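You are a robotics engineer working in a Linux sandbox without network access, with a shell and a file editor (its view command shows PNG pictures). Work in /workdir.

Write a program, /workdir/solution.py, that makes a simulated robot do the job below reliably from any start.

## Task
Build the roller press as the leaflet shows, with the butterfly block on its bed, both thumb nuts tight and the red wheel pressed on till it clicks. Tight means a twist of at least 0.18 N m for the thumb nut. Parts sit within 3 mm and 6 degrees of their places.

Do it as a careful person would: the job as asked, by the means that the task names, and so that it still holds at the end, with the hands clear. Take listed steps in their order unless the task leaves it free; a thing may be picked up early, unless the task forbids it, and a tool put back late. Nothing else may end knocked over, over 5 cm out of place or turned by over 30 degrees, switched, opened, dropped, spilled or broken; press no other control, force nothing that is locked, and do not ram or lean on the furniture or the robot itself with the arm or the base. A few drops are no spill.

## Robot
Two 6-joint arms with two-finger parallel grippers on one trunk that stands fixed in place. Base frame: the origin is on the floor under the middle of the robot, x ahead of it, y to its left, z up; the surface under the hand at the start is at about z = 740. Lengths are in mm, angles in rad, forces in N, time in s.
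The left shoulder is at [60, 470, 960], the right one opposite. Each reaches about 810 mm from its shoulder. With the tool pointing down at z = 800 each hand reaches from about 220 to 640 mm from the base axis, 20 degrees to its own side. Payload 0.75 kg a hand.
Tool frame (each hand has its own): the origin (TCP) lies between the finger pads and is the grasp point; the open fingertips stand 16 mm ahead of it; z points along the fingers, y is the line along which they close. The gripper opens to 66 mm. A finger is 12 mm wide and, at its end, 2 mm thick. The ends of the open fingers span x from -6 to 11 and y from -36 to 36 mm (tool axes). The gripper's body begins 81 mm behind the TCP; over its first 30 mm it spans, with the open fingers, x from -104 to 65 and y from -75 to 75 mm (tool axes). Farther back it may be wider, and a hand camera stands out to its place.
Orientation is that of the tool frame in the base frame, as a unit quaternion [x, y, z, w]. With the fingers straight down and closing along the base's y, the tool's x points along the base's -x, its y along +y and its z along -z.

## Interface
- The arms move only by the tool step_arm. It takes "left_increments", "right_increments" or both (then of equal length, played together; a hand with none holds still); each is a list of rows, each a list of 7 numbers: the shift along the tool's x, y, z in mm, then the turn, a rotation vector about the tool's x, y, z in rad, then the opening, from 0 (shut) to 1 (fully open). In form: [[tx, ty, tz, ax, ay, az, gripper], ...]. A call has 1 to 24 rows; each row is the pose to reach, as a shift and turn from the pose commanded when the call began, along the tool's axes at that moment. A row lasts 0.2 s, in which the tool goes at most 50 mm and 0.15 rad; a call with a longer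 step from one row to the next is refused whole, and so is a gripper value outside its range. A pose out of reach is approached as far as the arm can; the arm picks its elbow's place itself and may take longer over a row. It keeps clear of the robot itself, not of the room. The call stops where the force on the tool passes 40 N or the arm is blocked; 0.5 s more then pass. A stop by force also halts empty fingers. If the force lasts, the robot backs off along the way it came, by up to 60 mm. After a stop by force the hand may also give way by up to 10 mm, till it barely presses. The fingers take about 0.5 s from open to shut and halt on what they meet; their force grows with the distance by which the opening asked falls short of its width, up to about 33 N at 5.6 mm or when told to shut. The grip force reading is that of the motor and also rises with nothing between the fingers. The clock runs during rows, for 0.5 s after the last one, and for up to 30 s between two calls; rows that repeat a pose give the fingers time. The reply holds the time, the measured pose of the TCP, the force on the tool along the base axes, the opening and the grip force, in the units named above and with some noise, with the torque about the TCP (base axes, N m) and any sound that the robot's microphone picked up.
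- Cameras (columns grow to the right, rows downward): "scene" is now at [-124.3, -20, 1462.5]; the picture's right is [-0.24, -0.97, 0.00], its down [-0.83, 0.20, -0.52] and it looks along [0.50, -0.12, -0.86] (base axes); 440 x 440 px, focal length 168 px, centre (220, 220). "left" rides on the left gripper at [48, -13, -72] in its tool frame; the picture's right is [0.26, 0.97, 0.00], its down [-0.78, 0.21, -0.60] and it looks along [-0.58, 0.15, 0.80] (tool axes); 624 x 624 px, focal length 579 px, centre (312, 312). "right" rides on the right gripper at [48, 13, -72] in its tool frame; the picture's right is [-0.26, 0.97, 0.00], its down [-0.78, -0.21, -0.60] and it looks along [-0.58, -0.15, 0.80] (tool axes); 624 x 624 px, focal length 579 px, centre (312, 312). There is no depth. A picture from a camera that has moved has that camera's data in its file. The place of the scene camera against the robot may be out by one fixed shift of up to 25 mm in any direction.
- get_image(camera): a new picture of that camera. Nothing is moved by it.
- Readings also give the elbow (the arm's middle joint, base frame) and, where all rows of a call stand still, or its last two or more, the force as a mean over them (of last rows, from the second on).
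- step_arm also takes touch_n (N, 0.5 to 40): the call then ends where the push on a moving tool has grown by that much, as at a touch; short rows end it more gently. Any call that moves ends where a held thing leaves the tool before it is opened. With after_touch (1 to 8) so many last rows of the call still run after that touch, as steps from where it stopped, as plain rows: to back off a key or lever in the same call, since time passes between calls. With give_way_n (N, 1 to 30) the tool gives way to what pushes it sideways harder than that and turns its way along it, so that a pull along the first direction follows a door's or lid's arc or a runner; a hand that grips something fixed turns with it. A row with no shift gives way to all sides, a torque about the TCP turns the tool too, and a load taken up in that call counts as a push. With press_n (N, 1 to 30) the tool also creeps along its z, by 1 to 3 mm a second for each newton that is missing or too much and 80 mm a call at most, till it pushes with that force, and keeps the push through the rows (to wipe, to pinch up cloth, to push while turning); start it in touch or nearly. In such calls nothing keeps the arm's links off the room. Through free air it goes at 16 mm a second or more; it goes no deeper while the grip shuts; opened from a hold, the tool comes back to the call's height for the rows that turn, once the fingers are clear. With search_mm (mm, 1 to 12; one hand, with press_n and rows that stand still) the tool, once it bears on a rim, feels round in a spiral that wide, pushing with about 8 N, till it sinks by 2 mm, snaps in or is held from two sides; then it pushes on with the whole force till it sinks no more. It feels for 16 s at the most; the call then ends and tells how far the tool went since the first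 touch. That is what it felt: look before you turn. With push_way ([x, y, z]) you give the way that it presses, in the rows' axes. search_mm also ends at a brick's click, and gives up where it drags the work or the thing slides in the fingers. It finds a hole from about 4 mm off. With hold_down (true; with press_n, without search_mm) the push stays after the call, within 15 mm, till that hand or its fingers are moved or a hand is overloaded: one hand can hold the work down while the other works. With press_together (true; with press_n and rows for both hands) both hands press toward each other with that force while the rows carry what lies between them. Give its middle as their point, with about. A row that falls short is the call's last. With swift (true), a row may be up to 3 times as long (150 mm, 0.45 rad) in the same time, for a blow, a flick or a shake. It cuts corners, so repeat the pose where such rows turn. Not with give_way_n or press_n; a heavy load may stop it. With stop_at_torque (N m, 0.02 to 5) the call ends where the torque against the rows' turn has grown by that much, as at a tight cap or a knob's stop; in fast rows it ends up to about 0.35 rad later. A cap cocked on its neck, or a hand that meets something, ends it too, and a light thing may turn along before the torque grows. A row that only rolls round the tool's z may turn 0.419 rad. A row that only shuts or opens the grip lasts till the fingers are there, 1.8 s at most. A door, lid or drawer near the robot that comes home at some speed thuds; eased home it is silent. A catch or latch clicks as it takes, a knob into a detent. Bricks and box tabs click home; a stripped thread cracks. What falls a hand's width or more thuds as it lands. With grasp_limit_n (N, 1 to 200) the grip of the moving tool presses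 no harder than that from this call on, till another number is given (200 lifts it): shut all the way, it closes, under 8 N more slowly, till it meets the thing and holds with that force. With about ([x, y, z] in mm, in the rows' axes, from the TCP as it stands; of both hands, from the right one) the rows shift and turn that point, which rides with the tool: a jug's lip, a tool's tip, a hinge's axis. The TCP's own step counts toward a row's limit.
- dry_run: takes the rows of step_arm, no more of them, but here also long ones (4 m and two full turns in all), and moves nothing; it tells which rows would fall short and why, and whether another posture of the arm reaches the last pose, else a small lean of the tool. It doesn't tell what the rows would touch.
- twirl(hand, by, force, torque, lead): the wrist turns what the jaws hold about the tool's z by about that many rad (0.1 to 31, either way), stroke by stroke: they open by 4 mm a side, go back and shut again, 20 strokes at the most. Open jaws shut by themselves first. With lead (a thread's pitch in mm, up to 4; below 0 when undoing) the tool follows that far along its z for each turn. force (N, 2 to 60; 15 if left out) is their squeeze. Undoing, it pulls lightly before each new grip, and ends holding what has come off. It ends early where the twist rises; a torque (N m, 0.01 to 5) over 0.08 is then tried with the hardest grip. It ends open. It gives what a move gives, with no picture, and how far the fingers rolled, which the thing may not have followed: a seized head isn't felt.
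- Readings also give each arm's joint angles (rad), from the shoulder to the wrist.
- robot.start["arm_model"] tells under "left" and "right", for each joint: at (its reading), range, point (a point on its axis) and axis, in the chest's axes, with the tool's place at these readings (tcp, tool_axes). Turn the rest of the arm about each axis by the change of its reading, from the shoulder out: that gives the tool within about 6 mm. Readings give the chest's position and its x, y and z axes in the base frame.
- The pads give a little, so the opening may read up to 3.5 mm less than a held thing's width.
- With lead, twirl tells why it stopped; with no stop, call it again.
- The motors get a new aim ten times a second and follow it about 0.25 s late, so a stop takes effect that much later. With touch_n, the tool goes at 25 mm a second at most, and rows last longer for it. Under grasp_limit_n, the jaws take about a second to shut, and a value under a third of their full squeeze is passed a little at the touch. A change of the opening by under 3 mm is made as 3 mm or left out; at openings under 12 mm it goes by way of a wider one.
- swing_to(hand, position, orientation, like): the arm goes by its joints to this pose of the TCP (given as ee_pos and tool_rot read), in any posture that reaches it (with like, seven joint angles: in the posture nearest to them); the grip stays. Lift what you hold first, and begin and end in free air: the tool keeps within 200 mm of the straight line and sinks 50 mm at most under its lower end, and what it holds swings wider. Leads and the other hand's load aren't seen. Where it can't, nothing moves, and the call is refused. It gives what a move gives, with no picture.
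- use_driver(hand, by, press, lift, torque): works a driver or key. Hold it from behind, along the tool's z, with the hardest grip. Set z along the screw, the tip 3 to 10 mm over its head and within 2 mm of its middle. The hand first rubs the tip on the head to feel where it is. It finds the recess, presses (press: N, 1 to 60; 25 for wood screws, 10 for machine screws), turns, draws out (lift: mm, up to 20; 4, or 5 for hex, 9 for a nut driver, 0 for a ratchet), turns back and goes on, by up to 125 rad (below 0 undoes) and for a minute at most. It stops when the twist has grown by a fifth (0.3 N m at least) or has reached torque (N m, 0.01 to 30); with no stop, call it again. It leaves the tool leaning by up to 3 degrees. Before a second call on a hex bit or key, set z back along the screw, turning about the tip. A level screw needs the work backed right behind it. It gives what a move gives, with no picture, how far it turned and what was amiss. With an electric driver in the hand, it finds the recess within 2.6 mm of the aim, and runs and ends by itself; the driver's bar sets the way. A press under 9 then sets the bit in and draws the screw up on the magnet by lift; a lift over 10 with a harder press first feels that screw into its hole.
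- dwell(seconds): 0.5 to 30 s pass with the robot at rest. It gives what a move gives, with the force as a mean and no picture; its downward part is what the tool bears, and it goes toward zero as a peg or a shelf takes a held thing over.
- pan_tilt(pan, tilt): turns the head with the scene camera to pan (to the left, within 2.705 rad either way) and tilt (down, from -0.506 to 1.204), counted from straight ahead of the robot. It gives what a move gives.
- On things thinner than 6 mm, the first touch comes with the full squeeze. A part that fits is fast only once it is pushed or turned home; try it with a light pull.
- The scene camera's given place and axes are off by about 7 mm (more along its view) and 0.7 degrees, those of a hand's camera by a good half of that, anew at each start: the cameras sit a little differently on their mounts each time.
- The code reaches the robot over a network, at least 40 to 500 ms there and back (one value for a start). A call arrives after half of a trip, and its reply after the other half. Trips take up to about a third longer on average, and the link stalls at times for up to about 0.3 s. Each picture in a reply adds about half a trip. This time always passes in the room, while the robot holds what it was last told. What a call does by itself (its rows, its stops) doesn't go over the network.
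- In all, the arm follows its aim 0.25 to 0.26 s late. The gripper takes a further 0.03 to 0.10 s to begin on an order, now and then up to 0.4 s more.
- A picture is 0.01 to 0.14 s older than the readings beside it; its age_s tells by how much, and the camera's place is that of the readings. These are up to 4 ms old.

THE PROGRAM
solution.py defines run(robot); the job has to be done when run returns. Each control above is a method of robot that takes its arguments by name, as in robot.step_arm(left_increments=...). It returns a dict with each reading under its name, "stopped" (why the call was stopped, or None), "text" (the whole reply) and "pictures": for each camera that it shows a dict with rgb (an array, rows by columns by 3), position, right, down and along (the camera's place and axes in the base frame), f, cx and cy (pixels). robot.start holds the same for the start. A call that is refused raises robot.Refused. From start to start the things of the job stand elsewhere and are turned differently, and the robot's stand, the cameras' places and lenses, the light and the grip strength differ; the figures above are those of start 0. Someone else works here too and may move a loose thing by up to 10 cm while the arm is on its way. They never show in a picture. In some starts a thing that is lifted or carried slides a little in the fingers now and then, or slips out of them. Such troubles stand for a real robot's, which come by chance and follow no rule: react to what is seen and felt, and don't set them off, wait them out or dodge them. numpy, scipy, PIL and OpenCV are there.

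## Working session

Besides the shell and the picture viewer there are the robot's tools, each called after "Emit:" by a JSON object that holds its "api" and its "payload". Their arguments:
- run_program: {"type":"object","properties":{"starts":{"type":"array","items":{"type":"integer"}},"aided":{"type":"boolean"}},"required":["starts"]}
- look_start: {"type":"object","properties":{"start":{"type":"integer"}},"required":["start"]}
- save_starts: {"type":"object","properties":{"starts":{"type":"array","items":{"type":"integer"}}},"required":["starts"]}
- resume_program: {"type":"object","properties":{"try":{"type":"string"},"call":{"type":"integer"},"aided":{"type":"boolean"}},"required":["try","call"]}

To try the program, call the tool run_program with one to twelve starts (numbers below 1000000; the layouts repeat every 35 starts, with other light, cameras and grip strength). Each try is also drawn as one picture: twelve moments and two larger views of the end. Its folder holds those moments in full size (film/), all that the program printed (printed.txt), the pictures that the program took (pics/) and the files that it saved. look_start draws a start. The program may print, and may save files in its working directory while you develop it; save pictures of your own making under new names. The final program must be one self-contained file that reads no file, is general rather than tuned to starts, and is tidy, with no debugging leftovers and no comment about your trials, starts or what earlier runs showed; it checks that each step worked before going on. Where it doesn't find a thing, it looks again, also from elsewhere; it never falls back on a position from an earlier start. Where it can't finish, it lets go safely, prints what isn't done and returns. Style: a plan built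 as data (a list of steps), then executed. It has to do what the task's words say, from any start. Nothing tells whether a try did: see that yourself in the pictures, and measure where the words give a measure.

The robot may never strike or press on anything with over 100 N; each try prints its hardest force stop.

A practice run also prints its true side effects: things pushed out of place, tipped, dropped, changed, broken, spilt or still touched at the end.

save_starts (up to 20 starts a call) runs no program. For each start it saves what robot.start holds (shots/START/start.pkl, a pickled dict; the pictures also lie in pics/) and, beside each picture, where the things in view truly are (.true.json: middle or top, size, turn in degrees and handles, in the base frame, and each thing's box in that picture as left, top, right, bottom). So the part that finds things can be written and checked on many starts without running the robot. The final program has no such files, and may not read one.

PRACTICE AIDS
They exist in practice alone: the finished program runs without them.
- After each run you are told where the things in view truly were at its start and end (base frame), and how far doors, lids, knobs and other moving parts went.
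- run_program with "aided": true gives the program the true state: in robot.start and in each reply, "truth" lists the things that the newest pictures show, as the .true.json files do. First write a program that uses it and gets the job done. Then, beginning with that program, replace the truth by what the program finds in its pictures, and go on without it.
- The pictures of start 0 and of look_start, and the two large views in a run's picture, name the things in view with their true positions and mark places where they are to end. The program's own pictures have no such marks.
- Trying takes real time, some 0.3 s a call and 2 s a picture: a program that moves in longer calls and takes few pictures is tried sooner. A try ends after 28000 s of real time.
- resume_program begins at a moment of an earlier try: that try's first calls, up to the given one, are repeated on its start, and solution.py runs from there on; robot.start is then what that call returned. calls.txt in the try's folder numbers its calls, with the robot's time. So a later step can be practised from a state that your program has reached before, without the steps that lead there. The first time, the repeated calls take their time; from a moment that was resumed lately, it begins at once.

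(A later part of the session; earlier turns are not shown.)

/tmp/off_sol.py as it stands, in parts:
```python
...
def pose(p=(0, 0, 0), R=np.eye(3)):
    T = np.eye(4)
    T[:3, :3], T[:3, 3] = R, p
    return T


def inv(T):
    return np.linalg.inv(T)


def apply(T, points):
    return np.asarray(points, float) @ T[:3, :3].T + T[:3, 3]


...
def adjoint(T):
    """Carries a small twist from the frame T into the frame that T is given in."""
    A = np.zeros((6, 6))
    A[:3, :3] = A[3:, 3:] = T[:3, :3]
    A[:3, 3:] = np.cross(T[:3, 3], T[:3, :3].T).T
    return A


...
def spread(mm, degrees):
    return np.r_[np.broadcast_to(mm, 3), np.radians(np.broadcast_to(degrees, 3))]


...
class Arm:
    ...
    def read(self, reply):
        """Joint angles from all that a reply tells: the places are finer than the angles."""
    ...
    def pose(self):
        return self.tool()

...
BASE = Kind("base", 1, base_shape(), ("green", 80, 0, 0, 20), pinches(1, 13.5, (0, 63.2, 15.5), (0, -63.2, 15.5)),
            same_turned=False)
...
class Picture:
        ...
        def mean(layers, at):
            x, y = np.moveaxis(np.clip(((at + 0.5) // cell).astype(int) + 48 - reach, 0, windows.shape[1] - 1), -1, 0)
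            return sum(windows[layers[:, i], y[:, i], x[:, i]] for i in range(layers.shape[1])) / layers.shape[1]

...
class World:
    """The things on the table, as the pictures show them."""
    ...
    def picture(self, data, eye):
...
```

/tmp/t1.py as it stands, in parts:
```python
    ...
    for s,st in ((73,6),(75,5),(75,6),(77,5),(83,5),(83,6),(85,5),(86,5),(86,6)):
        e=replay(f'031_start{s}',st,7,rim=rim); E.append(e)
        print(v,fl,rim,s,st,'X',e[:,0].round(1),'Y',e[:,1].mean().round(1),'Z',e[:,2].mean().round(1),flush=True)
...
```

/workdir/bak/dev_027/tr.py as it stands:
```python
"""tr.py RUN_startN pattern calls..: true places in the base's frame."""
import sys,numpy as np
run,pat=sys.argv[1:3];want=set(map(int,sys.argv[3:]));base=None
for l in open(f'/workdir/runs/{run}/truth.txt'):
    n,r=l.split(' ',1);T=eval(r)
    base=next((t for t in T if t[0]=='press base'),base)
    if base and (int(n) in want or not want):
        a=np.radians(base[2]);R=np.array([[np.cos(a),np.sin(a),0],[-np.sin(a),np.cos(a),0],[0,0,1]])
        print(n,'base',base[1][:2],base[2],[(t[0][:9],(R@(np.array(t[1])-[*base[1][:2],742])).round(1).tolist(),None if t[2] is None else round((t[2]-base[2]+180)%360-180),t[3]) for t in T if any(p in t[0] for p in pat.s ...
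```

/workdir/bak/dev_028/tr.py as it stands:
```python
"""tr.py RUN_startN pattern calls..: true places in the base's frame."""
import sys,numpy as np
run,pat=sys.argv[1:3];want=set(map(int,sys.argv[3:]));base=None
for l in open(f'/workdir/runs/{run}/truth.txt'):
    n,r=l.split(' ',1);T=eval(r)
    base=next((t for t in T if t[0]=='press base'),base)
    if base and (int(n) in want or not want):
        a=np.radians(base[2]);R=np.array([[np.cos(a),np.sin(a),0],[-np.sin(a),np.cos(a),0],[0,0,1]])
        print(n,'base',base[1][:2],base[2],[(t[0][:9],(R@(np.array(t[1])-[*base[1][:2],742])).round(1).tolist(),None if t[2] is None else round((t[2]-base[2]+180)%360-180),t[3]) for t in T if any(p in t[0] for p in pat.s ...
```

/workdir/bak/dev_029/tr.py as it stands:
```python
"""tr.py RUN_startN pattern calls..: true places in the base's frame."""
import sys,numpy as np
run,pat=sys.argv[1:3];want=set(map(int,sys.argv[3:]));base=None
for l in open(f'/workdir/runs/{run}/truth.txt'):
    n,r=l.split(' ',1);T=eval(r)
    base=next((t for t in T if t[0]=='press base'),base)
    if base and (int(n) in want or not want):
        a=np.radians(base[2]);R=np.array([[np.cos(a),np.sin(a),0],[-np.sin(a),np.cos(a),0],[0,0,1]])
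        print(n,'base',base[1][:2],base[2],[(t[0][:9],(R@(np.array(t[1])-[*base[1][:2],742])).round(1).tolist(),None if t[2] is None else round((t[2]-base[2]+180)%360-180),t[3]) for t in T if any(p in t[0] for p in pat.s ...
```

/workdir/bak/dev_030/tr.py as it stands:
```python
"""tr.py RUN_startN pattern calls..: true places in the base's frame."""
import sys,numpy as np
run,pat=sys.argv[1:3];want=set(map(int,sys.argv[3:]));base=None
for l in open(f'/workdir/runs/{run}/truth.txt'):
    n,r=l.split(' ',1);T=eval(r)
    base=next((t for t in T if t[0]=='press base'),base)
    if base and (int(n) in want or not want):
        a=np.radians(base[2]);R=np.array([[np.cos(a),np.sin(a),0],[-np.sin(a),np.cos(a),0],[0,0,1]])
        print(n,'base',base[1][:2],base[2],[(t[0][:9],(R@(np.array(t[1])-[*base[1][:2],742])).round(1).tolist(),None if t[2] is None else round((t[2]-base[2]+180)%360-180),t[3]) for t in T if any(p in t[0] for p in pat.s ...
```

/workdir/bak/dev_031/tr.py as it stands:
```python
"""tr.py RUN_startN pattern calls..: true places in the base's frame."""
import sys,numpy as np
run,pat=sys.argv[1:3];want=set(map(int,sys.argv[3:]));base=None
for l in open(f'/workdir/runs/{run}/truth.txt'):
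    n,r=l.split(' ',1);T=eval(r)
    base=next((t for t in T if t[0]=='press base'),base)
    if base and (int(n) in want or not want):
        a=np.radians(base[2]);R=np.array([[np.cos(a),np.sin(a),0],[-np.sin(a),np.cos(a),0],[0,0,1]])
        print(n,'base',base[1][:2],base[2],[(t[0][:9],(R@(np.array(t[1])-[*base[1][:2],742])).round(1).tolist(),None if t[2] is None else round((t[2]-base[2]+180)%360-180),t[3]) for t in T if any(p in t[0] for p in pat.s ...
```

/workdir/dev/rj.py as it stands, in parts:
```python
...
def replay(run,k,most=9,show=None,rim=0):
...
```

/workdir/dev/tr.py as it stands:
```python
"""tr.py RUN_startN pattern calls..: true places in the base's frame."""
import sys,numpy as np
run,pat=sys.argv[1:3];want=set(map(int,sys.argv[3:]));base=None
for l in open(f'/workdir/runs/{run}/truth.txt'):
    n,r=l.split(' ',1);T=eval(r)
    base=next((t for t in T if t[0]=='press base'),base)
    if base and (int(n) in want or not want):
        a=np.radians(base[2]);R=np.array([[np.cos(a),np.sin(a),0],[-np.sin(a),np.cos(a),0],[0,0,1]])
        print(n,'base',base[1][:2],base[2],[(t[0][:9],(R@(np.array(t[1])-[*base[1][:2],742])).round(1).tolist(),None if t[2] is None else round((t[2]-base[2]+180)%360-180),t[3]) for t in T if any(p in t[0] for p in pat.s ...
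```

```bash
cd /workdir/dev; f=../runs/031_start76/log.txt; a=$(grep -n "STEP 6" $f | head -1 | cut -d: -f1); b=$(grep -n "STEP 7" $f | head -1 | cut -d: -f1); sed -n "${a},${b}p" $f | cut -c1-130 | grep -v "see l" | head -60; python3 tr.py 031_start76 'bed rest' | awk '$1>440 && $1<560' | cut -c1-150 | awk 'NR%4==0' | head -24
```

```text
[414 865] STEP 6 bed rest
[418 875] take left bed rest lean 11 w 12 575.0 170.1 744.4 -2.8 0.4 85.5
[420 879]   exam bed rest e66 p100 s85 u1 571.5 170.7 744.8 -0.1 0.7 86.1
[424 886]    adv 0.4 -1.1 0.4
[426 889]   took 10.6 -1.5 1.4 -0.8 -0.3 -0.3 -0.2
[435 907]   see r base e71 p100 s60 u0 | bed r e71 p83 s74 u5 off 3.4 1.3 23.8 0.1 0.0 -0.1
[436 907]   attend eyes 2 q -1.0 1.0 0.8 -0.0 1.2 0.3
[437 910]    bring 19 ['off 1.4 0.4 19.1 -0.0 -0.1 -0.2'] F -6.2 9.3 -0.9 w 10.6
[438 910]   see r base e70 p100 s59 u1 | bed r e74 p82 s76 u5 off 1.5 0.4 19.2 -0.0 -0.1 -0.2
[440 913]    adv ['off 0.1 0.2 7.8 -0.2 0.2 -0.2'] F 0.7 -1.5 2.3 w 10.6
[441 913]   see r base e69 p100 s55 u3 | bed r e78 p74 s58 u4 off 2.2 -0.1 8.0 -0.2 -0.6 -0.3
[442 913]   ENTERED bed rest 0.0 0.0 0.0
[443 917]    bring -0.5 ['off 2.4 -0.0 -0.2 -0.1 -0.7 -0.2'] F -6.2 8.3 5.7 w 10.6
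[444 917]   see r base e70 p100 s58 u1 | bed r e68 p70 s53 u2 off 3.5 0.2 -0.5 0.1 -0.7 -0.6
[447 921]    bring 2.7698271201579745 ['off 1.9 -0.5 0.8 -0.0 -0.6 -0.0'] F 6.8 -9.1 -3.3 w 10.6
[448 921]   see r base e68 p99 s57 u1 | bed r e74 p72 s55 u1 off 2.6 -0.3 0.7 0.1 -0.5 -0.2
[450 924]    bring -0.5 ['off 1.2 -0.9 0.0 0.1 -0.4 -0.1'] F -7.8 15.5 3.5 w 10.6
[451 924]   see r base e67 p99 s57 u1 | bed r e67 p70 s53 u2 off 2.8 -0.6 -0.4 0.2 -0.7 -0.4
[454 929]    bring 3.1154298538135774 ['off 1.7 -0.2 0.5 0.2 -0.6 -0.0'] F 7.7 -11.8 -3.8 w 10.6
[455 929]   see r base e66 p100 s58 u1 | bed r e74 p77 s56 u1 off 2.2 -0.5 0.8 0.2 -0.4 -0.1
[457 932]    bring -0.5 ['off 2.2 -0.6 -0.1 0.1 -0.8 0.1'] F -11.8 19.0 6.8 w 10.6
[458 932]   see r base e65 p98 s57 u1 | bed r e75 p70 s55 u1 off 2.9 -0.5 -0.3 0.3 -0.9 -0.3
[461 936]    bring 2.798642212485862 ['off 2.8 -0.7 0.2 -0.1 -0.6 0.0'] F 9.4 -13.7 -2.4 w 10.6
[462 936]   see r base e65 p99 s56 u0 | bed r e67 p74 s55 u1 off 2.7 -0.6 0.6 -0.1 -0.1 -0.4
[464 940]    bring -0.5 ['off 3.0 -0.5 -0.1 0.2 -1.0 -0.2'] F -11.7 18.9 5.4 w 10.6
[465 940]   see r base e66 p98 s57 u0 | bed r e72 p70 s54 u1 off 3.8 -0.6 -0.5 0.1 -1.2 -0.3
[468 944]    bring 2.738053281412687 ['off 3.2 -0.8 -0.8 -0.0 -1.0 -0.0'] F 6.8 -10.7 -2.2 w 10.6
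[469 944]   see r base e65 p98 s57 u0 | bed r e69 p70 s56 u2 off 3.9 -0.4 -0.5 0.5 -0.8 -0.4
[471 947]    bring -0.5 ['off 2.0 -0.8 -0.2 0.1 -0.5 -0.1'] F -13.2 19.8 8.3 w 11.0
[472 947]   see r base e65 p95 s57 u0 | bed r e75 p70 s57 u2 off 3.8 -0.4 -0.1 0.6 -2.1 -0.2
[475 952]    bring 3.148595396421907 ['off 2.0 -0.7 -0.5 -0.1 -0.8 -0.2'] F 7.3 -11.0 -2.5 w 10.6
[476 952]   see r base e66 p98 s56 u0 | bed r e65 p70 s56 u2 off 3.1 -0.2 0.0 0.1 -1.0 -0.5
[478 955]    bring -0.5 ['off 2.6 -0.4 -0.6 0.1 -0.8 -0.1'] F -5.5 8.6 8.6 w 10.6
[479 955]   see r base e64 p97 s58 u0 | bed r e73 p70 s54 u4 off 6.0 -0.1 -1.3 0.1 -2.4 -0.1
[482 960]    bring 2.030235443794339 ['off 4.4 -0.6 -0.9 0.3 -1.1 0.1'] F 6.3 -8.7 -2.3 w 10.6
[483 960]   see r base e65 p98 s56 u0 | bed r e72 p76 s54 u1 off 3.9 -0.6 -0.5 0.2 -0.1 -0.3
[485 963]    bring -0.5 ['off 2.6 -0.5 -0.4 0.3 -0.8 -0.3'] F -11.4 18.3 6.7 w 10.6
[486 963]   see r base e64 p96 s57 u0 | bed r e69 p70 s55 u0 off 3.4 -0.6 -0.5 0.5 -1.0 -0.4
[487 963] release ['off 1.8 -0.5 -0.1 0.5 -0.8 -0.2'] F -11.4 18.3 6.7 w 10.6
[492 972]   see r base e71 p99 s54 u1 | bed r e76 p76 s81 u4 off 3.0 -0.2 -0.4 0.1 -1.5 -0.1
[493 972]   SHOVED bed rest 0.56->0.70
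[493 972] TROUBLE the bed rest does not sit right
[494 975] STEP 6 bed rest
[501 985]   SHOVED bed rest 0.48->0.64
[501 985]   see r base e74 p100 s56 u1 | bed r e64 p84 s82 u4 off 5.2 -0.0 -0.9 0.2 -0.6 -0.3
[501 985] BEHOLD False 2 0.64
[501 985] take right bed rest lean 1 w 12 388.5 -38.0 749.1 0.2 -0.7 105.5
[506 999]   SHOVED bed rest 0.39->0.66
[506 999]   see r bed r e66 p99 s54 u1 off 0.5 -0.8 -1.6 -0.1 -0.5 0.1
[508 1002]   see r bed r e62 p94 s74 u2 off 0.7 -0.7 -0.9 -0.1 -0.8 0.2
[511 1008]   took 11.0 0.2 -1.7 -0.1 -0.0 0.1 0.2
[515 1014]   see r base e94 p97 s5 u3 | bed r e64 p95 s51 u3 off -0.7 -0.3 0.8 -1.9 0.1 0.2
[515 1014]   attend eyes 2 q 0.9 0.8 1.1 -0.0 1.2 -0.9
[516 1017]    bring -0.5 ['off -0.6 -0.1 0.3 -0.2 0.1 0.1'] F -5.6 -6.9 0.6 w 11.0
[518 1017]   see r base e94 p99 s4 u0 | bed r e60 p86 s51 u1 off -0.0 0.5 0.0 0.3 -0.4 0.2
[518 1017] release ['off -0.0 0.5 0.0 0.3 -0.4 0.2'] F -5.6 -6.9 0.6 w 11.0
[524 1026]   see r base e93 p90 s10 u2 | bed r e74 p98 s66 u3 off -0.3 0.4 0.3 0.0 -0.0 0.0
[524 1026] DONE bed rest off -0.3 0.4 0.3 0.0 -0.0 0.0
[524 1026] CHECKPOINT bed rest cpu 165
[524 1026] STEP 7 bed
445 base [338.0, -58.0] 105.0 [('bed rest', [0.1, -49.7, 39.0], -180, 0), ('bed rest', [-0.1, 49.7, 39.0], 0, 0)]
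452 base [338.0, -58.0] 105.0 [('bed rest', [-0.8, -49.5, 39.0], -180, 0), ('bed rest', [-0.1, 49.7, 39.0], 0, 0)]
459 base [338.0, -58.0] 105.0 [('bed rest', [-1.1, -50.4, 39.0], -180, 0), ('bed rest', [-0.1, 49.7, 39.0], 0, 0)]
466 base [338.0, -58.0] 105.0 [('bed rest', [-1.1, -50.4, 39.0], -180, 1), ('bed rest', [-0.1, 49.7, 39.0], 0, 0)]
473 base [338.0, -58.0] 105.0 [('bed rest', [-1.1, -50.4, 39.0], -180, 2), ('bed rest', [-0.1, 49.7, 39.0], 0, 0)]
480 base [338.0, -58.0] 105.0 [('bed rest', [-1.1, -50.4, 39.0], -179, 1), ('bed rest', [-1.1, 50.0, 39.0], 0, 0)]
487 base [338.0, -58.0] 105.0 [('bed rest', [-1.1, -50.4, 39.0], -180, 1), ('bed rest', [-1.1, 50.0, 39.0], 0, 0)]
501 base [338.0, -58.0] 105.0 [('bed rest', [0.1, -49.7, 39.0], -180, 0), ('bed rest', [-1.1, 50.0, 39.0], 0, 0)]
515 base [338.0, -58.0] 105.0 [('bed rest', [-0.6, -48.5, 39.0], -180, 2), ('bed rest', [-1.1, 50.0, 39.0], 0, 0)]
524 base [338.0, -58.0] 105.0 [('bed rest', [-0.8, -49.5, 39.0], -180, 0), ('bed rest', [-1.1, 50.0, 39.0], 0, 0)]
544 base [338.0, -58.0] 105.0 [('bed rest', [-0.8, -49.5, 39.0], -180, 0), ('bed rest', [-1.1, 50.0, 39.0], 0, 0)]
550 base [338.0, -58.0] 105.0 [('bed rest', [-0.8, -49.5, 39.0], -180, 0), ('bed rest', [-1.1, 50.0, 39.0], 0, 0)]
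559 base [338.0, -58.0] 105.0 [('bed rest', [0.1, -49.7, 39.0], -180, 0), ('bed rest', [-1.1, 50.0, 39.0], 0, 0)]
```

```bash
cd /workdir/dev; cat > /tmp/t.py <<'E'
exec(open('rj.py').read())
def floor_with(mode):
    def floor(self, picture, thing):
        ray = apply(inv(thing.pose()), picture.pose()[:3, 3]) - thing.shape.middle
        mm = 0.25 * np.linalg.norm(ray) / picture.f + 2 * thing.kind.fixed
        cov = np.diag(spread(mm, 0.05 + 30 * mm / thing.shape.radius) ** 2)
        k = 0 if thing.kind is BASE else 0.005 if thing.carrier is None or mode=='old' or mode=='A' and thing.carrier is picture.eye else 0.025
        cov[:3, :3] += np.outer(ray, ray) * max(0.15 / thing.shape.radius, k) ** 2
        A = adjoint(pose(thing.shape.middle))
        return A @ cov @ A.T
    return floor
for mode in KK:
    World.floor=floor_with(mode); E=[]
    for s,st in ((73,6),(75,5),(75,6),(76,6),(77,5),(83,5),(83,6),(85,5),(86,5),(86,6)):
        last=[]
        e=replay(f'031_start{s}',st,7,rim=0.35,show=lambda S,n,p,f,o:last.append(o[0])); E.append(e)
        print(mode,s,st,'X',e[:,0].round(1),'Y',e[:,1].mean().round(1),'Z',e[:,2].mean().round(1),last[-12:] if s==76 else '',flush=True)
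    print('rms',np.sqrt((np.vstack(E)**2).mean(0)))
E
(sed "s/KK/('A',)/" /tmp/t.py > /tmp/t1.py; python3 - < /tmp/t1.py > /tmp/o1.txt 2>&1 &) ; sleep 3; sed "s/KK/('B',)/" /tmp/t.py > /tmp/t2.py; time python3 - < /tmp/t2.py > /tmp/o2.txt 2>&1; sleep 3; cat /tmp/o1.txt /tmp/o2.txt | sed 's/np.float64//g'
```

```text
A 73 6 X [1.7 2.3 1.3] Y 0.2 Z -0.0 
A 75 5 X [-0.7 -0.6 -1.4 -0.4 -1.2 -0.7 -1. ] Y -0.2 Z -0.3 
A 75 6 X [1.8 1.7 2.5 3.  1.8 3.3 2.4] Y -0.2 Z -0.6 
A 76 6 X [1.5] Y -1.0 Z 0.4 [(2.1), (2.2), (2.3), (1.8), (1.8), (1.8), (3.6), (2.2), (2.7), (2.6), (4.2), (3.8)]
A 77 5 X [ 0.3  0.7 -0.2  0.1  0.3] Y -0.4 Z 0.1 
A 83 5 X [0.9 0.8 0.5 1.  1.1] Y 0.2 Z -0.5 
A 83 6 X [-0.  -0.1  0.3  0.4 -0.2] Y 0.0 Z 0.2 
A 85 5 X [-0.8 -0.2 -3.6] Y 0.2 Z -0.4 
A 86 5 X [0.5 1.3 1.8 1.6 0.9] Y 0.1 Z -0.4 
A 86 6 X [1.  0.1 0.1 0.7 1. ] Y -0.2 Z -0.2 
rms [1.39 0.39 0.64]
B 73 6 X [1.7 2.3 1.3] Y 0.2 Z -0.0 
B 75 5 X [-0.6 -0.1 -0.9 -0.3 -1.1 -0.5 -1. ] Y -0.3 Z -0.5 
B 75 6 X [ 1.6  1.6  0.4  0.8  0.7 -0.1  0.5] Y -0.4 Z 0.0 
B 76 6 X [2.] Y -1.0 Z 0.3 [(2.5), (2.6), (2.8), (3.0), (2.7), (2.7), (4.2), (3.4), (3.6), (3.6), (5.2), (5.1)]
B 77 5 X [ 0.4  0.7 -0.2  0.5  0.9] Y -0.4 Z 0.2 
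B 83 5 X [0.9 0.9 0.5 0.7 0.5] Y 0.3 Z -0.3 
B 83 6 X [1.4 0.5 0.4 0.4 0.1] Y 0.0 Z 0.1 
B 85 5 X [-0.5 -0.1 -2.2] Y 0.1 Z -0.1 
B 86 5 X [0.5 1.3 1.7 1.6 0.8] Y 0.1 Z -0.3 
B 86 6 X [1.2 0.6 0.2 0.6 1. ] Y -0.1 Z -0.3 
rms [1.02 0.4  0.54]
real	2m0.017s
user	1m52.980s
sys	0m5.031s
```

```bash
cd /workdir/dev && wc -c *.py | tail -40; cat job.py
```

```text
   180 ed.py
   914 fakeworld.py
   981 feas.py
  3405 flow.py
  1255 gather.py
  2289 geo.py
  6687 hands.py
 21742 job.py
  1107 kin.py
  9698 layout.py
  1070 main.py
   489 mk.py
   496 off.py
 10503 parts.py
  2425 parts0.py
   421 plan_view.py
 12635 reach.py
  3125 rep.py
  3378 rj.py
  2466 rp.py
  7986 scout.py
   687 sh.py
  6462 shape.py
   575 sheet.py
 14727 sight.py
  1512 small.py
  1449 sum.py
  2527 tdet.py
   729 tr.py
   698 truth.py
  7246 vis0.py
 18919 world.py
  3377 x_dev.py
   854 x_joint.py
  1320 x_noise.py
  1355 x_rep.py
  4705 x_spy.py
  2444 x_survey.py
   577 x_try.py
187188 total
from hands import *

import contextlib

PITCH = 1.25
SNUG, TIGHT = (0.12, 0.08), (0.21, 0.35)


def proves(twists, level, amount):
    """Whether twists, in N m, go beyond a level by an amount in all."""
    return np.maximum(np.subtract(twists, level), 0).sum() >= amount


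class Job(Hands):
    """Builds the press."""

    def __init__(self, robot):
        super().__init__(robot)
        self.steps, self.base, self.drags, self.eyes = leaflet_steps(), None, 0, []

    def site_base(self, pressing):
        """Drags the base, if need be, to where the arms reach all that some steps call for, and best the later ones too."""
        while True:
            self.recount()
            self.base = self.find(BASE)
            self.base.lay_flat()
            self.base.credit = 2
            site = choose_site(self.world, self.base, self.steps, pressing, 6 + 15 * self.drags)
            drag = None if site is None else plan_drag(self.world, self.base, site)
            if drag is None:
                return
            self.drag_base(*drag)

    def drag_base(self, arm, berth, k, stops):
        self.take(arm, self.base, berth, k)
        self.drags += 1
        self.haul(arm, self.base, stops)
        self.release_base(arm)

    def release_base(self, arm):
        base = self.base
        self.release(arm, base.opening)
        base.unsettle((6, 6, 0), (0, 0, 6))
        base.lay_flat()
        for eye in (arm, self.body.other(arm)):
            self.face(eye, base.middle(), [(base.shape, base.pose())], slopes=(40, 50, 60), distances=(300, 360))
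            self.watch(eye, base)

    def host(self, step):
        return self.base if step.host is None else step.host.thing

    def frame(self, step):
        """The base's pose, put right across a step's way by the part that guides it."""
        T = self.base.pose()
        guided = T if step.host is None else step.host.thing.pose() @ inv(step.host.place)
        way = guided[:3, :3] @ step.way
        return shifted(guided, way * (way @ ((T - guided) @ step.place)[:3, 3]))

    def target(self, step, out=0.0):
        """The pose of a step's part, so many mm before its place."""
        return self.frame(step) @ shifted(step.place, step.way * out)

    def inward(self, step):
        return -self.frame(step)[:3, :3] @ step.way

    def aside(self, step):
        """How far, and to which side, a step's part is off its way."""
        at, way = (step.thing.pose() - self.target(step))[:3, 3], self.inward(step)
        return at - way * (at @ way)

    def offset(self, step):
        """How far a step's part is from its place: along its way and across it in mm, and in degrees."""
        T, goal = step.thing.pose(), self.target(step)
        return (goal - T)[:3, 3] @ self.inward(step), np.linalg.norm(self.aside(step)), turn_between(step.kind.shape, goal, T)

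    def measure(self, step):
        """Looks at a step's part and its guide with the cameras that are turned on them, and notes how well it shows."""
        before = self.base.pose()
        fits = [self.watch(eye, *dict.fromkeys([self.base, self.host(step)]), step.thing) for eye in self.eyes]
        step.seen = max([part.quality for *_, part in fits if part and part.share > 0.15], default=0)
        bases = [base for base, *_ in fits if base and base.share > 0.15]
        if bases and not any(base.good for base in bases):
            raise Trouble("the base cannot be made out")
        if unlike(BASE.shape, before, self.base.pose(), 20, 15):
            raise Trouble("the base has moved")

    def remeasure(self, step):
        """Measures anew after a touch, which may have shifted things."""
        thing = step.thing
        self.base.unsettle((1, 1, 0), (0, 0, 0.5))
        if step.host is not None:
            self.belief.loosen(step.host.thing.place, step.host.play)
            step.host.thing.pin(self.base, step.host.place, 1.5 * step.host.play)
        if thing.carrier in self.body.arms:
            thing.slide(0.7, 1.5)
            self.belief.loosen(thing.carrier.slack, spread(0.8, 0.2))
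        else:
            thing.unsettle(1.2, 1.2)
        self.measure(step)

    def bring(self, step, out, aside=(0, 0, 0)):
        thing = step.thing
        self.body.line(thing.carrier, shifted(self.target(step, out), aside) @ inv(thing.place.value), 4)

    def is_in(self, step):
        return step.thing in self.world.things and isinstance(step.thing.carrier, Thing)

    def is_covered(self, step):
        """Whether a step's part bears later parts, and so must not be lifted."""
        return any(step in later.under and self.is_in(later) for later in self.steps)

    def fit(self, step):
        """Carries out a step of the leaflet, goes on with it, or sees that it is done."""
        if step.thing and step.thing.carrier and step.thing not in self.world.things:
            self.reclaim(step)
        if not (self.is_in(step) and self.behold(step)):
            self.put_in(step)
        step.thing.give = 2 * step.play

    def put_in(self, step):
        ending = getattr(self, step.ending)
        if not self.is_in(step):
            self.fetch(step)
            self.insert(step)
        elif step.short:
            ending = self.tamp
        else:
            self.regrip(step)
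        step.thing.credit = 2
        ending(step)
        self.remeasure(step)
        if not (step.unfastened or self.sits(step)):
            raise Trouble(f"the {step.kind.name} does not sit right")

    def reclaim(self, step):
        """Takes it that a part which went missing near the press has dropped into its place, till it is looked at."""
        thing, place = step.thing, self.target(step)
        if np.linalg.norm((self.world.missed.get(step.kind, place[:3, 3]) - place[:3, 3])[:2]) < 120:
            thing.carrier, thing.credit, thing.place.value = self.host(step), 2, inv(self.host(step).pose()) @ place
            self.belief.loosen(thing.place, spread(1, 1.5), keep=0)
            self.world.things.append(thing)

    def behold(self, step):
        """Looks afresh at a part that was left in the press; True if its step is done. One that has come off counts as loose again."""
        thing = step.thing
        self.belief.loosen(thing.place, step.play)
        for _ in range(3):
            subjects, bearings = [(thing.shape, thing.pose()), (BASE.shape, self.base.pose())], self.dice.permutation(BEARINGS)[:6]
            self.eyes = [arm for arm in self.body.arms if self.face(arm, thing.middle(), subjects, bearings=bearings)]
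            self.remeasure(step)
            if step.seen < 0.5 and not self.is_covered(step):
                stations = [self.target(step, out) for out in np.arange(0, step.travel + 5, 4)]
                self.world.trace([self.look(eye) for eye in self.eyes], thing, stations)
                self.remeasure(step)
            if step.seen > 0.45:
                break
        along, across, turn = self.offset(step)
        if self.is_covered(step):
            return not step.unfastened and (step.seen < 0.45 or self.sits(step))
        if step.seen < 0.43:
            self.world.forget(thing)
        elif across > 7 + 2 * step.play.max() or turn > 12 or along > step.travel - step.bite + 1:
            thing.hand_to(None)
            thing.credit = 1
        return self.is_in(step) and not step.unfastened and self.sits(step)

    def sits(self, step):
        """Whether a part was last seen in its place. Each miss makes the next check a little more lenient."""
        along, across, turn = self.offset(step)
        error, grace = max(abs(along), across, turn / max(1.8, 50 / step.kind.shape.radius)), min(step.misses / 5, 1)
        right = error < 2.2 + 0.7 * grace and step.seen > 0.45 - 0.1 * grace
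        step.misses += not right
        return right

    def fetch(self, step):
        """Brings a part to the start of its way in, by way of a spot on the table if one grip will not do."""
        self.recount()
        if step.thing not in self.world.things:
            self.find(step.kind)
            step.thing = None
        for _ in range(4):
            place = place_berth(step, self.frame(step), room_in(self.world, step.thing))
            if np.min(place.costs(self.body.arms)) == np.inf:
                if not any(map(self.held, self.body.arms)):
                    self.site_base([step])
                raise Trouble(f"no room to put the {step.kind.name} in")
            carry = self.plan_carry([step.thing] if step.thing else self.loose(step.kind), place)
            step.thing = carry.thing
            self.carry(carry)
            if carry.place.T is place.T:
                return
            self.set_down(carry)
        raise Trouble(f"the {step.kind.name} does not get any nearer")

    def plan_carry(self, things, place):
        """The next carry on the way to a place. Loose things that seem to offer no grip will be looked for anew."""
        held = things[0].carrier is not None
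        carry = next_carry(self.world, things, place) or held and lay_down(self.world, things[0])
        if not carry:
            for thing in things * (not held):
                self.world.forget(thing)
            raise Trouble(f"no way to grip the {place.kind.name}")
        return carry

    def grip_for(self, step, arms, extras=((),), only=None):
        """The arm, berth and option with which a part in the press is best gripped, clear of the first extra solids that allow it."""
        thing = step.thing
        for also in extras:
            berth = berth_in_press(step.kind, thing.pose(), -self.inward(step), 0, room_in(self.world, thing, also=also))
            berth = berth.serving(only or berth.grasps)
            carry = Carry(thing, berth, berth, arms)
            if carry.cost < np.inf:
                return carry.arm, thing, berth, carry.taking
        raise Trouble(f"no way to grip the {step.kind.name}")

    def tamp(self, step):
        """Pushes a part that has caught in its guide down with shut fingers."""
        arm, thing, berth, k = self.grip_for(step, self.body.arms, only=pokes(step.kind))
        hand, high = berth.twin(k) @ berth.options[k][0].T, self.offset(step)[0]
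        self.intent = [berth.tools[k]]
        self.go(arm, arm.joints(berth.tools[k] @ pose((0, 0, -BACK_OFF))))
        self.watch(arm, self.base, thing)
        self.body.grip(arm, 0)
        for out in (high + 8, -4 - min(step.misses, 4)):
            self.body.line(arm, self.target(step, out) @ hand, 4)
        self.release(arm, 4)
        self.expect(step, high)

    def regrip(self, step):
        """Takes hold again of a part that is on its guide, but not home."""
        self.take(*self.grip_for(step, self.body.arms))
        self.attend(step, self.offset(step)[0] + 3)

    def attend(self, step, out, bearings=BEARINGS):
        """Turns both cameras on a part in the hand and its guide, for its way in from so many mm before its place."""
        arm = step.thing.carrier
        poses = [self.target(step, out), self.target(step, step.short)]
        seen = any(self.observe(arm, step.thing, self.host(step), poses, sides) for sides in (bearings, BEARINGS))
        self.eyes = [self.body.other(arm)] * seen + [arm]
        self.measure(step)

    def tries(self, step, count):
        """Counts tries and gives for each how far to aim aside, which allows for the side to which the last one missed."""
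        allowance = np.zeros(3)
        for attempt in range(count):
            yield attempt, allowance + 0.5 * (attempt > 1) * np.cross(self.dice.normal(size=3), self.inward(step))
            allowance = np.clip(allowance - 0.4 * self.aside(step), -1.5, 1.5)

    def insert(self, step):
        """Lines a part up before its guide and tries it in, till it goes."""
        self.attend(step, step.travel + 4)
        for attempt, aside in self.tries(step, 12):
            if attempt:
                self.back_out(step, step.travel + 11)
            if attempt % 3 == 2:
                self.attend(step, step.travel + 4, self.dice.permutation(BEARINGS)[:3])
            self.line_up(step, step.travel)
            if self.enter(step, aside):
                return
        raise Trouble(f"the {step.kind.name} does not go in")

    def back_out(self, step, out):
        self.body.relax(step.thing.carrier)
        self.bring(step, out)
        self.remeasure(step)

    def line_up(self, step, mouth):
        for out in (7, 5, 3.5):
            self.bring(step, mouth + out)
            self.measure(step)
            along, across, turn = self.offset(step)
            if across < 2 and turn < 0.8 and along < mouth + 9:
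                break

    def enter(self, step, aside):
        """Pushes a part lightly into its guide's mouth, and a little harder if it catches there. False if it stays out."""
        thing = step.thing
        for beyond in (3, 7):
            goal = self.target(step, max(step.travel - step.bite - beyond, step.short))[:3, 3] + aside
            self.body.advance(thing.carrier, thing.place.value[:3, 3], goal, self.inward(step))
            self.remeasure(step)
            along, across, _ = self.offset(step)
            depth = step.travel - along
            if across > 3.5 or not step.bite - 1.4 < depth < step.bite:
                break
        return depth >= step.bite and across < 3.5

    def seat(self, step):
        """Lowers a part along its guide till it sits, and lets go. Where it catches, it is lifted and aimed anew."""
        thing, left = step.thing, 0
        if 0 < step.ledge < self.offset(step)[0]:
            self.line_up(step, step.ledge)
        for attempt, aside in self.tries(step, 8):
            if attempt and not self.is_covered(step):
                self.back_out(step, min(step.short + max(1.8 * left, left + 3), step.travel - step.bite))
            self.bring(step, step.short - min(0.5 + attempt * (left > 2.2), 2.5), aside)
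            self.remeasure(step)
            along, across, _ = self.offset(step)
            left = along - step.short
            if left < 2.2 and across < 1.6 + 0.25 * attempt:
                break
        self.release(thing.carrier, thing.opening, self.host(step))
        self.expect(step, step.short + 2)

    def expect(self, step, mm):
        """Takes it that a part has gone on by up to so much toward its place."""
        step.thing.place.value = shifted(step.thing.place.value, -step.way * np.clip(self.offset(step)[0], 0, mm))

    def screw(self, step):
        """Runs a nut down its rod stroke by stroke. It is tightened only once both are down, lest it tilt the bridge."""
        nut, arm = step.thing, step.thing.carrier
        visits = [other.visits for other in self.steps if other.kind is NUT]
        need, twists = TIGHT if all(visits) else SNUG, [0]
        nut.hand_to(self.base)
        for _ in range(20):
            start = arm.aim[5]
            self.wind_on(step, arm, twists, need)
            self.expect(step, PITCH * (arm.aim[5] - start) / (2 * np.pi))
            if proves(twists, *need):
                break
            self.body.relax(arm)
            self.body.grip(arm, nut.width + 22)
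            self.body.roll(arm, 0)
            self.body.roll(arm, -STROKE)
            self.remeasure(step)
            if not any(visits) and self.offset(step)[0] < 1.9:
                break
            self.centre_on(step, arm)
        else:
            raise Trouble(f"the {step.kind.name} does not get tight")
        step.visits, step.unfastened = step.visits + 1, need is not TIGHT
        self.release(arm, nut.width + 12)

    def wind_on(self, step, arm, twists, need):
        """Turns a nut on by a stroke, in shorter strides as it nears its seat, while the hand stays over it. Notes the twists."""
        self.body.relax(arm)
        self.body.grip(arm, 0)
        if abs(arm.width - step.thing.width) > 4:
            raise Trouble(f"the {step.kind.name} is not between the fingers")
        way, height, first = self.inward(step), self.offset(step)[0], len(twists)
        self.body.strive({arm: arm.pressing(arm.q, way * (4 if height > 5.5 else 1.5))})
        hub = apply(inv(arm.tool()), step.thing.middle()) * (1, 0, 0) + PAD[:3, 3] * (0, 0, 1)
        start = apply(arm.tool(), hub)
        while arm.aim[5] < STROKE - 0.05 and not proves(twists, *need):
            loaded = max(twists[-2:]) > SNUG[0]
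            self.body.orbit(arm, min(arm.aim[5] + (0.28 if loaded else 0.56 if height < 1.9 else 1.12), STROKE), hub, way)
            twists.append(-arm.twist)
            drift = np.linalg.norm(np.cross(apply(arm.tool(), hub) - start, way))
            if drift > 2.5 and max(twists[-2:]) > SNUG[0] or drift > 3.5 and len(twists) > first + 2:
                break

    def centre_on(self, step, arm):
        """Sets the open fingers square round a nut."""
        for _ in range(3):
            T = arm.tool() @ PAD
            lean = np.cross(T[:3, 2], self.inward(step))
            upright = twist(np.r_[0, 0, 0, lean * (np.linalg.norm(lean) > 0.045)]) @ T
            goal = pose(apply(step.thing.pose(), (0, 0, 10.3)), upright[:3, :3])
            if np.linalg.norm(untwist(inv(T) @ goal) / spread(1.3, 2.5)) < 1:
                break
            self.body.line(arm, goal @ inv(PAD), 4)
            self.body.relax(arm)

    def press_on(self, step):
        """Pushes the wheel on while the other hand holds the press by its bridge, and sets the roller back in the middle."""
        wheel, arm, way = step.thing, step.thing.carrier, self.inward(step)
        if step.unfastened:
            other = self.body.other(arm)
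            bridge = next(earlier for earlier in self.steps if earlier.kind is BRIDGE)
            self.body.relax(arm)
            sweeps = ([*np.linspace(0 * way, far * way, 4), -BACK_OFF * arm.tool()[:3, 2]] for far in (85, 70, 55, 40))
            extras = ([(solid, shifted(T, by)) for solid, T in arm_solids(arm) for by in sweep] for sweep in sweeps)
            self.clasp(*self.grip_for(bridge, [other], extras))
            self.push_home(step, arm, other)
            self.release(other, other.width + 8)
            wheel.slide(2, 2)
            self.base.unsettle((3, 3, 0), (0, 0, 2))
            self.belief.loosen(step.host.thing.place, step.host.play)
            self.attend(step, 0)
        for _ in range(5):
            off = (self.target(step.host) - step.host.thing.pose())[:3, 3] @ self.inward(step)
            if abs(off) < 1.2:
                break
            before = arm.tool()[:3, 3]
            self.body.advance(arm, (0, 0, 0), before + off * self.inward(step), self.inward(step))
            self.body.relax(arm)
            self.remeasure(step)
        self.release(arm, wheel.opening, self.host(step))

    def push_home(self, step, arm, other):
        """Pushes a part harder and harder against the other hand till it clicks."""
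        way, start, stand, clicks = self.inward(step), arm.tool(), other.q, self.body.clicks
        for force in range(4, 37, 4):
            gone = (arm.tool() - start)[:3, 3] @ way
            q = arm.joints(shifted(start, gone * way))
            if not step.unfastened or gone > 25 or np.isnan(q).any():
                break
            brace = -0.8 * max(force - 5, 0) * way - 8 * np.array(UP)
            try:
                self.body.strive({arm: arm.pressing(q, force * way), other: other.pressing(stand, brace, rub=0)})
            finally:
                step.unfastened = self.body.clicks == clicks
        self.body.relax(arm, other)
        step.unfastened = self.body.clicks == clicks
        if step.unfastened:
            raise Trouble(f"the {step.kind.name} does not click")

    def recover(self):
        """Brings the hands into a state from which any step can begin."""
        self.body.relax(*self.body.arms)
        if self.base is not None:
            self.base.unsettle((3, 3, 0), (0, 0, 2))
        for arm in sorted(self.body.arms, key=lambda arm: -arm.tool()[2, 3]):
            for thing in self.held(arm):
                if thing is self.base:
                    self.release_base(arm)
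                elif arm.width < thing.width - 6:
                    self.world.forget(thing)
                elif thing.credit > 1:
                    self.release(arm, thing.opening, self.base)
            if not self.held(arm) and arm.opening < OPEN:
                self.release(arm, min(max(arm.width + 7 * (arm.opening == 0), 4), OPEN))
        for arm in self.body.arms:
            self.draw_back(arm)
            if arm.adrift and self.park(arm):
                with contextlib.suppress(self.robot.Refused):
                    self.body.regain(arm)

    def persist(self, action, *things, tries=8):
        """Does something, if need be several times over. False if it does not come off."""
        for attempt in range(tries):
            self.intent = []
            try:
                if attempt:
                    self.recover()
                action(*things)
                return True
            except (Trouble, self.robot.Refused) as trouble:
                print(f"Trying again: {trouble}")
                self.world.snags += self.intent
        return False

    def stand_clear(self):
        """Puts down whatever is in a hand, and takes the arms away."""
        self.recover()
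        for arm in self.body.arms:
            for thing in self.held(arm):
                carry = lay_down(self.world, thing)
                if carry is None:
                    raise Trouble(f"no spot for the {thing.kind.name}")
                self.carry(carry)
                self.set_down(carry)
        if not all([self.park(arm) for arm in self.body.arms]):
            raise Trouble("no clear path away from the press")
```

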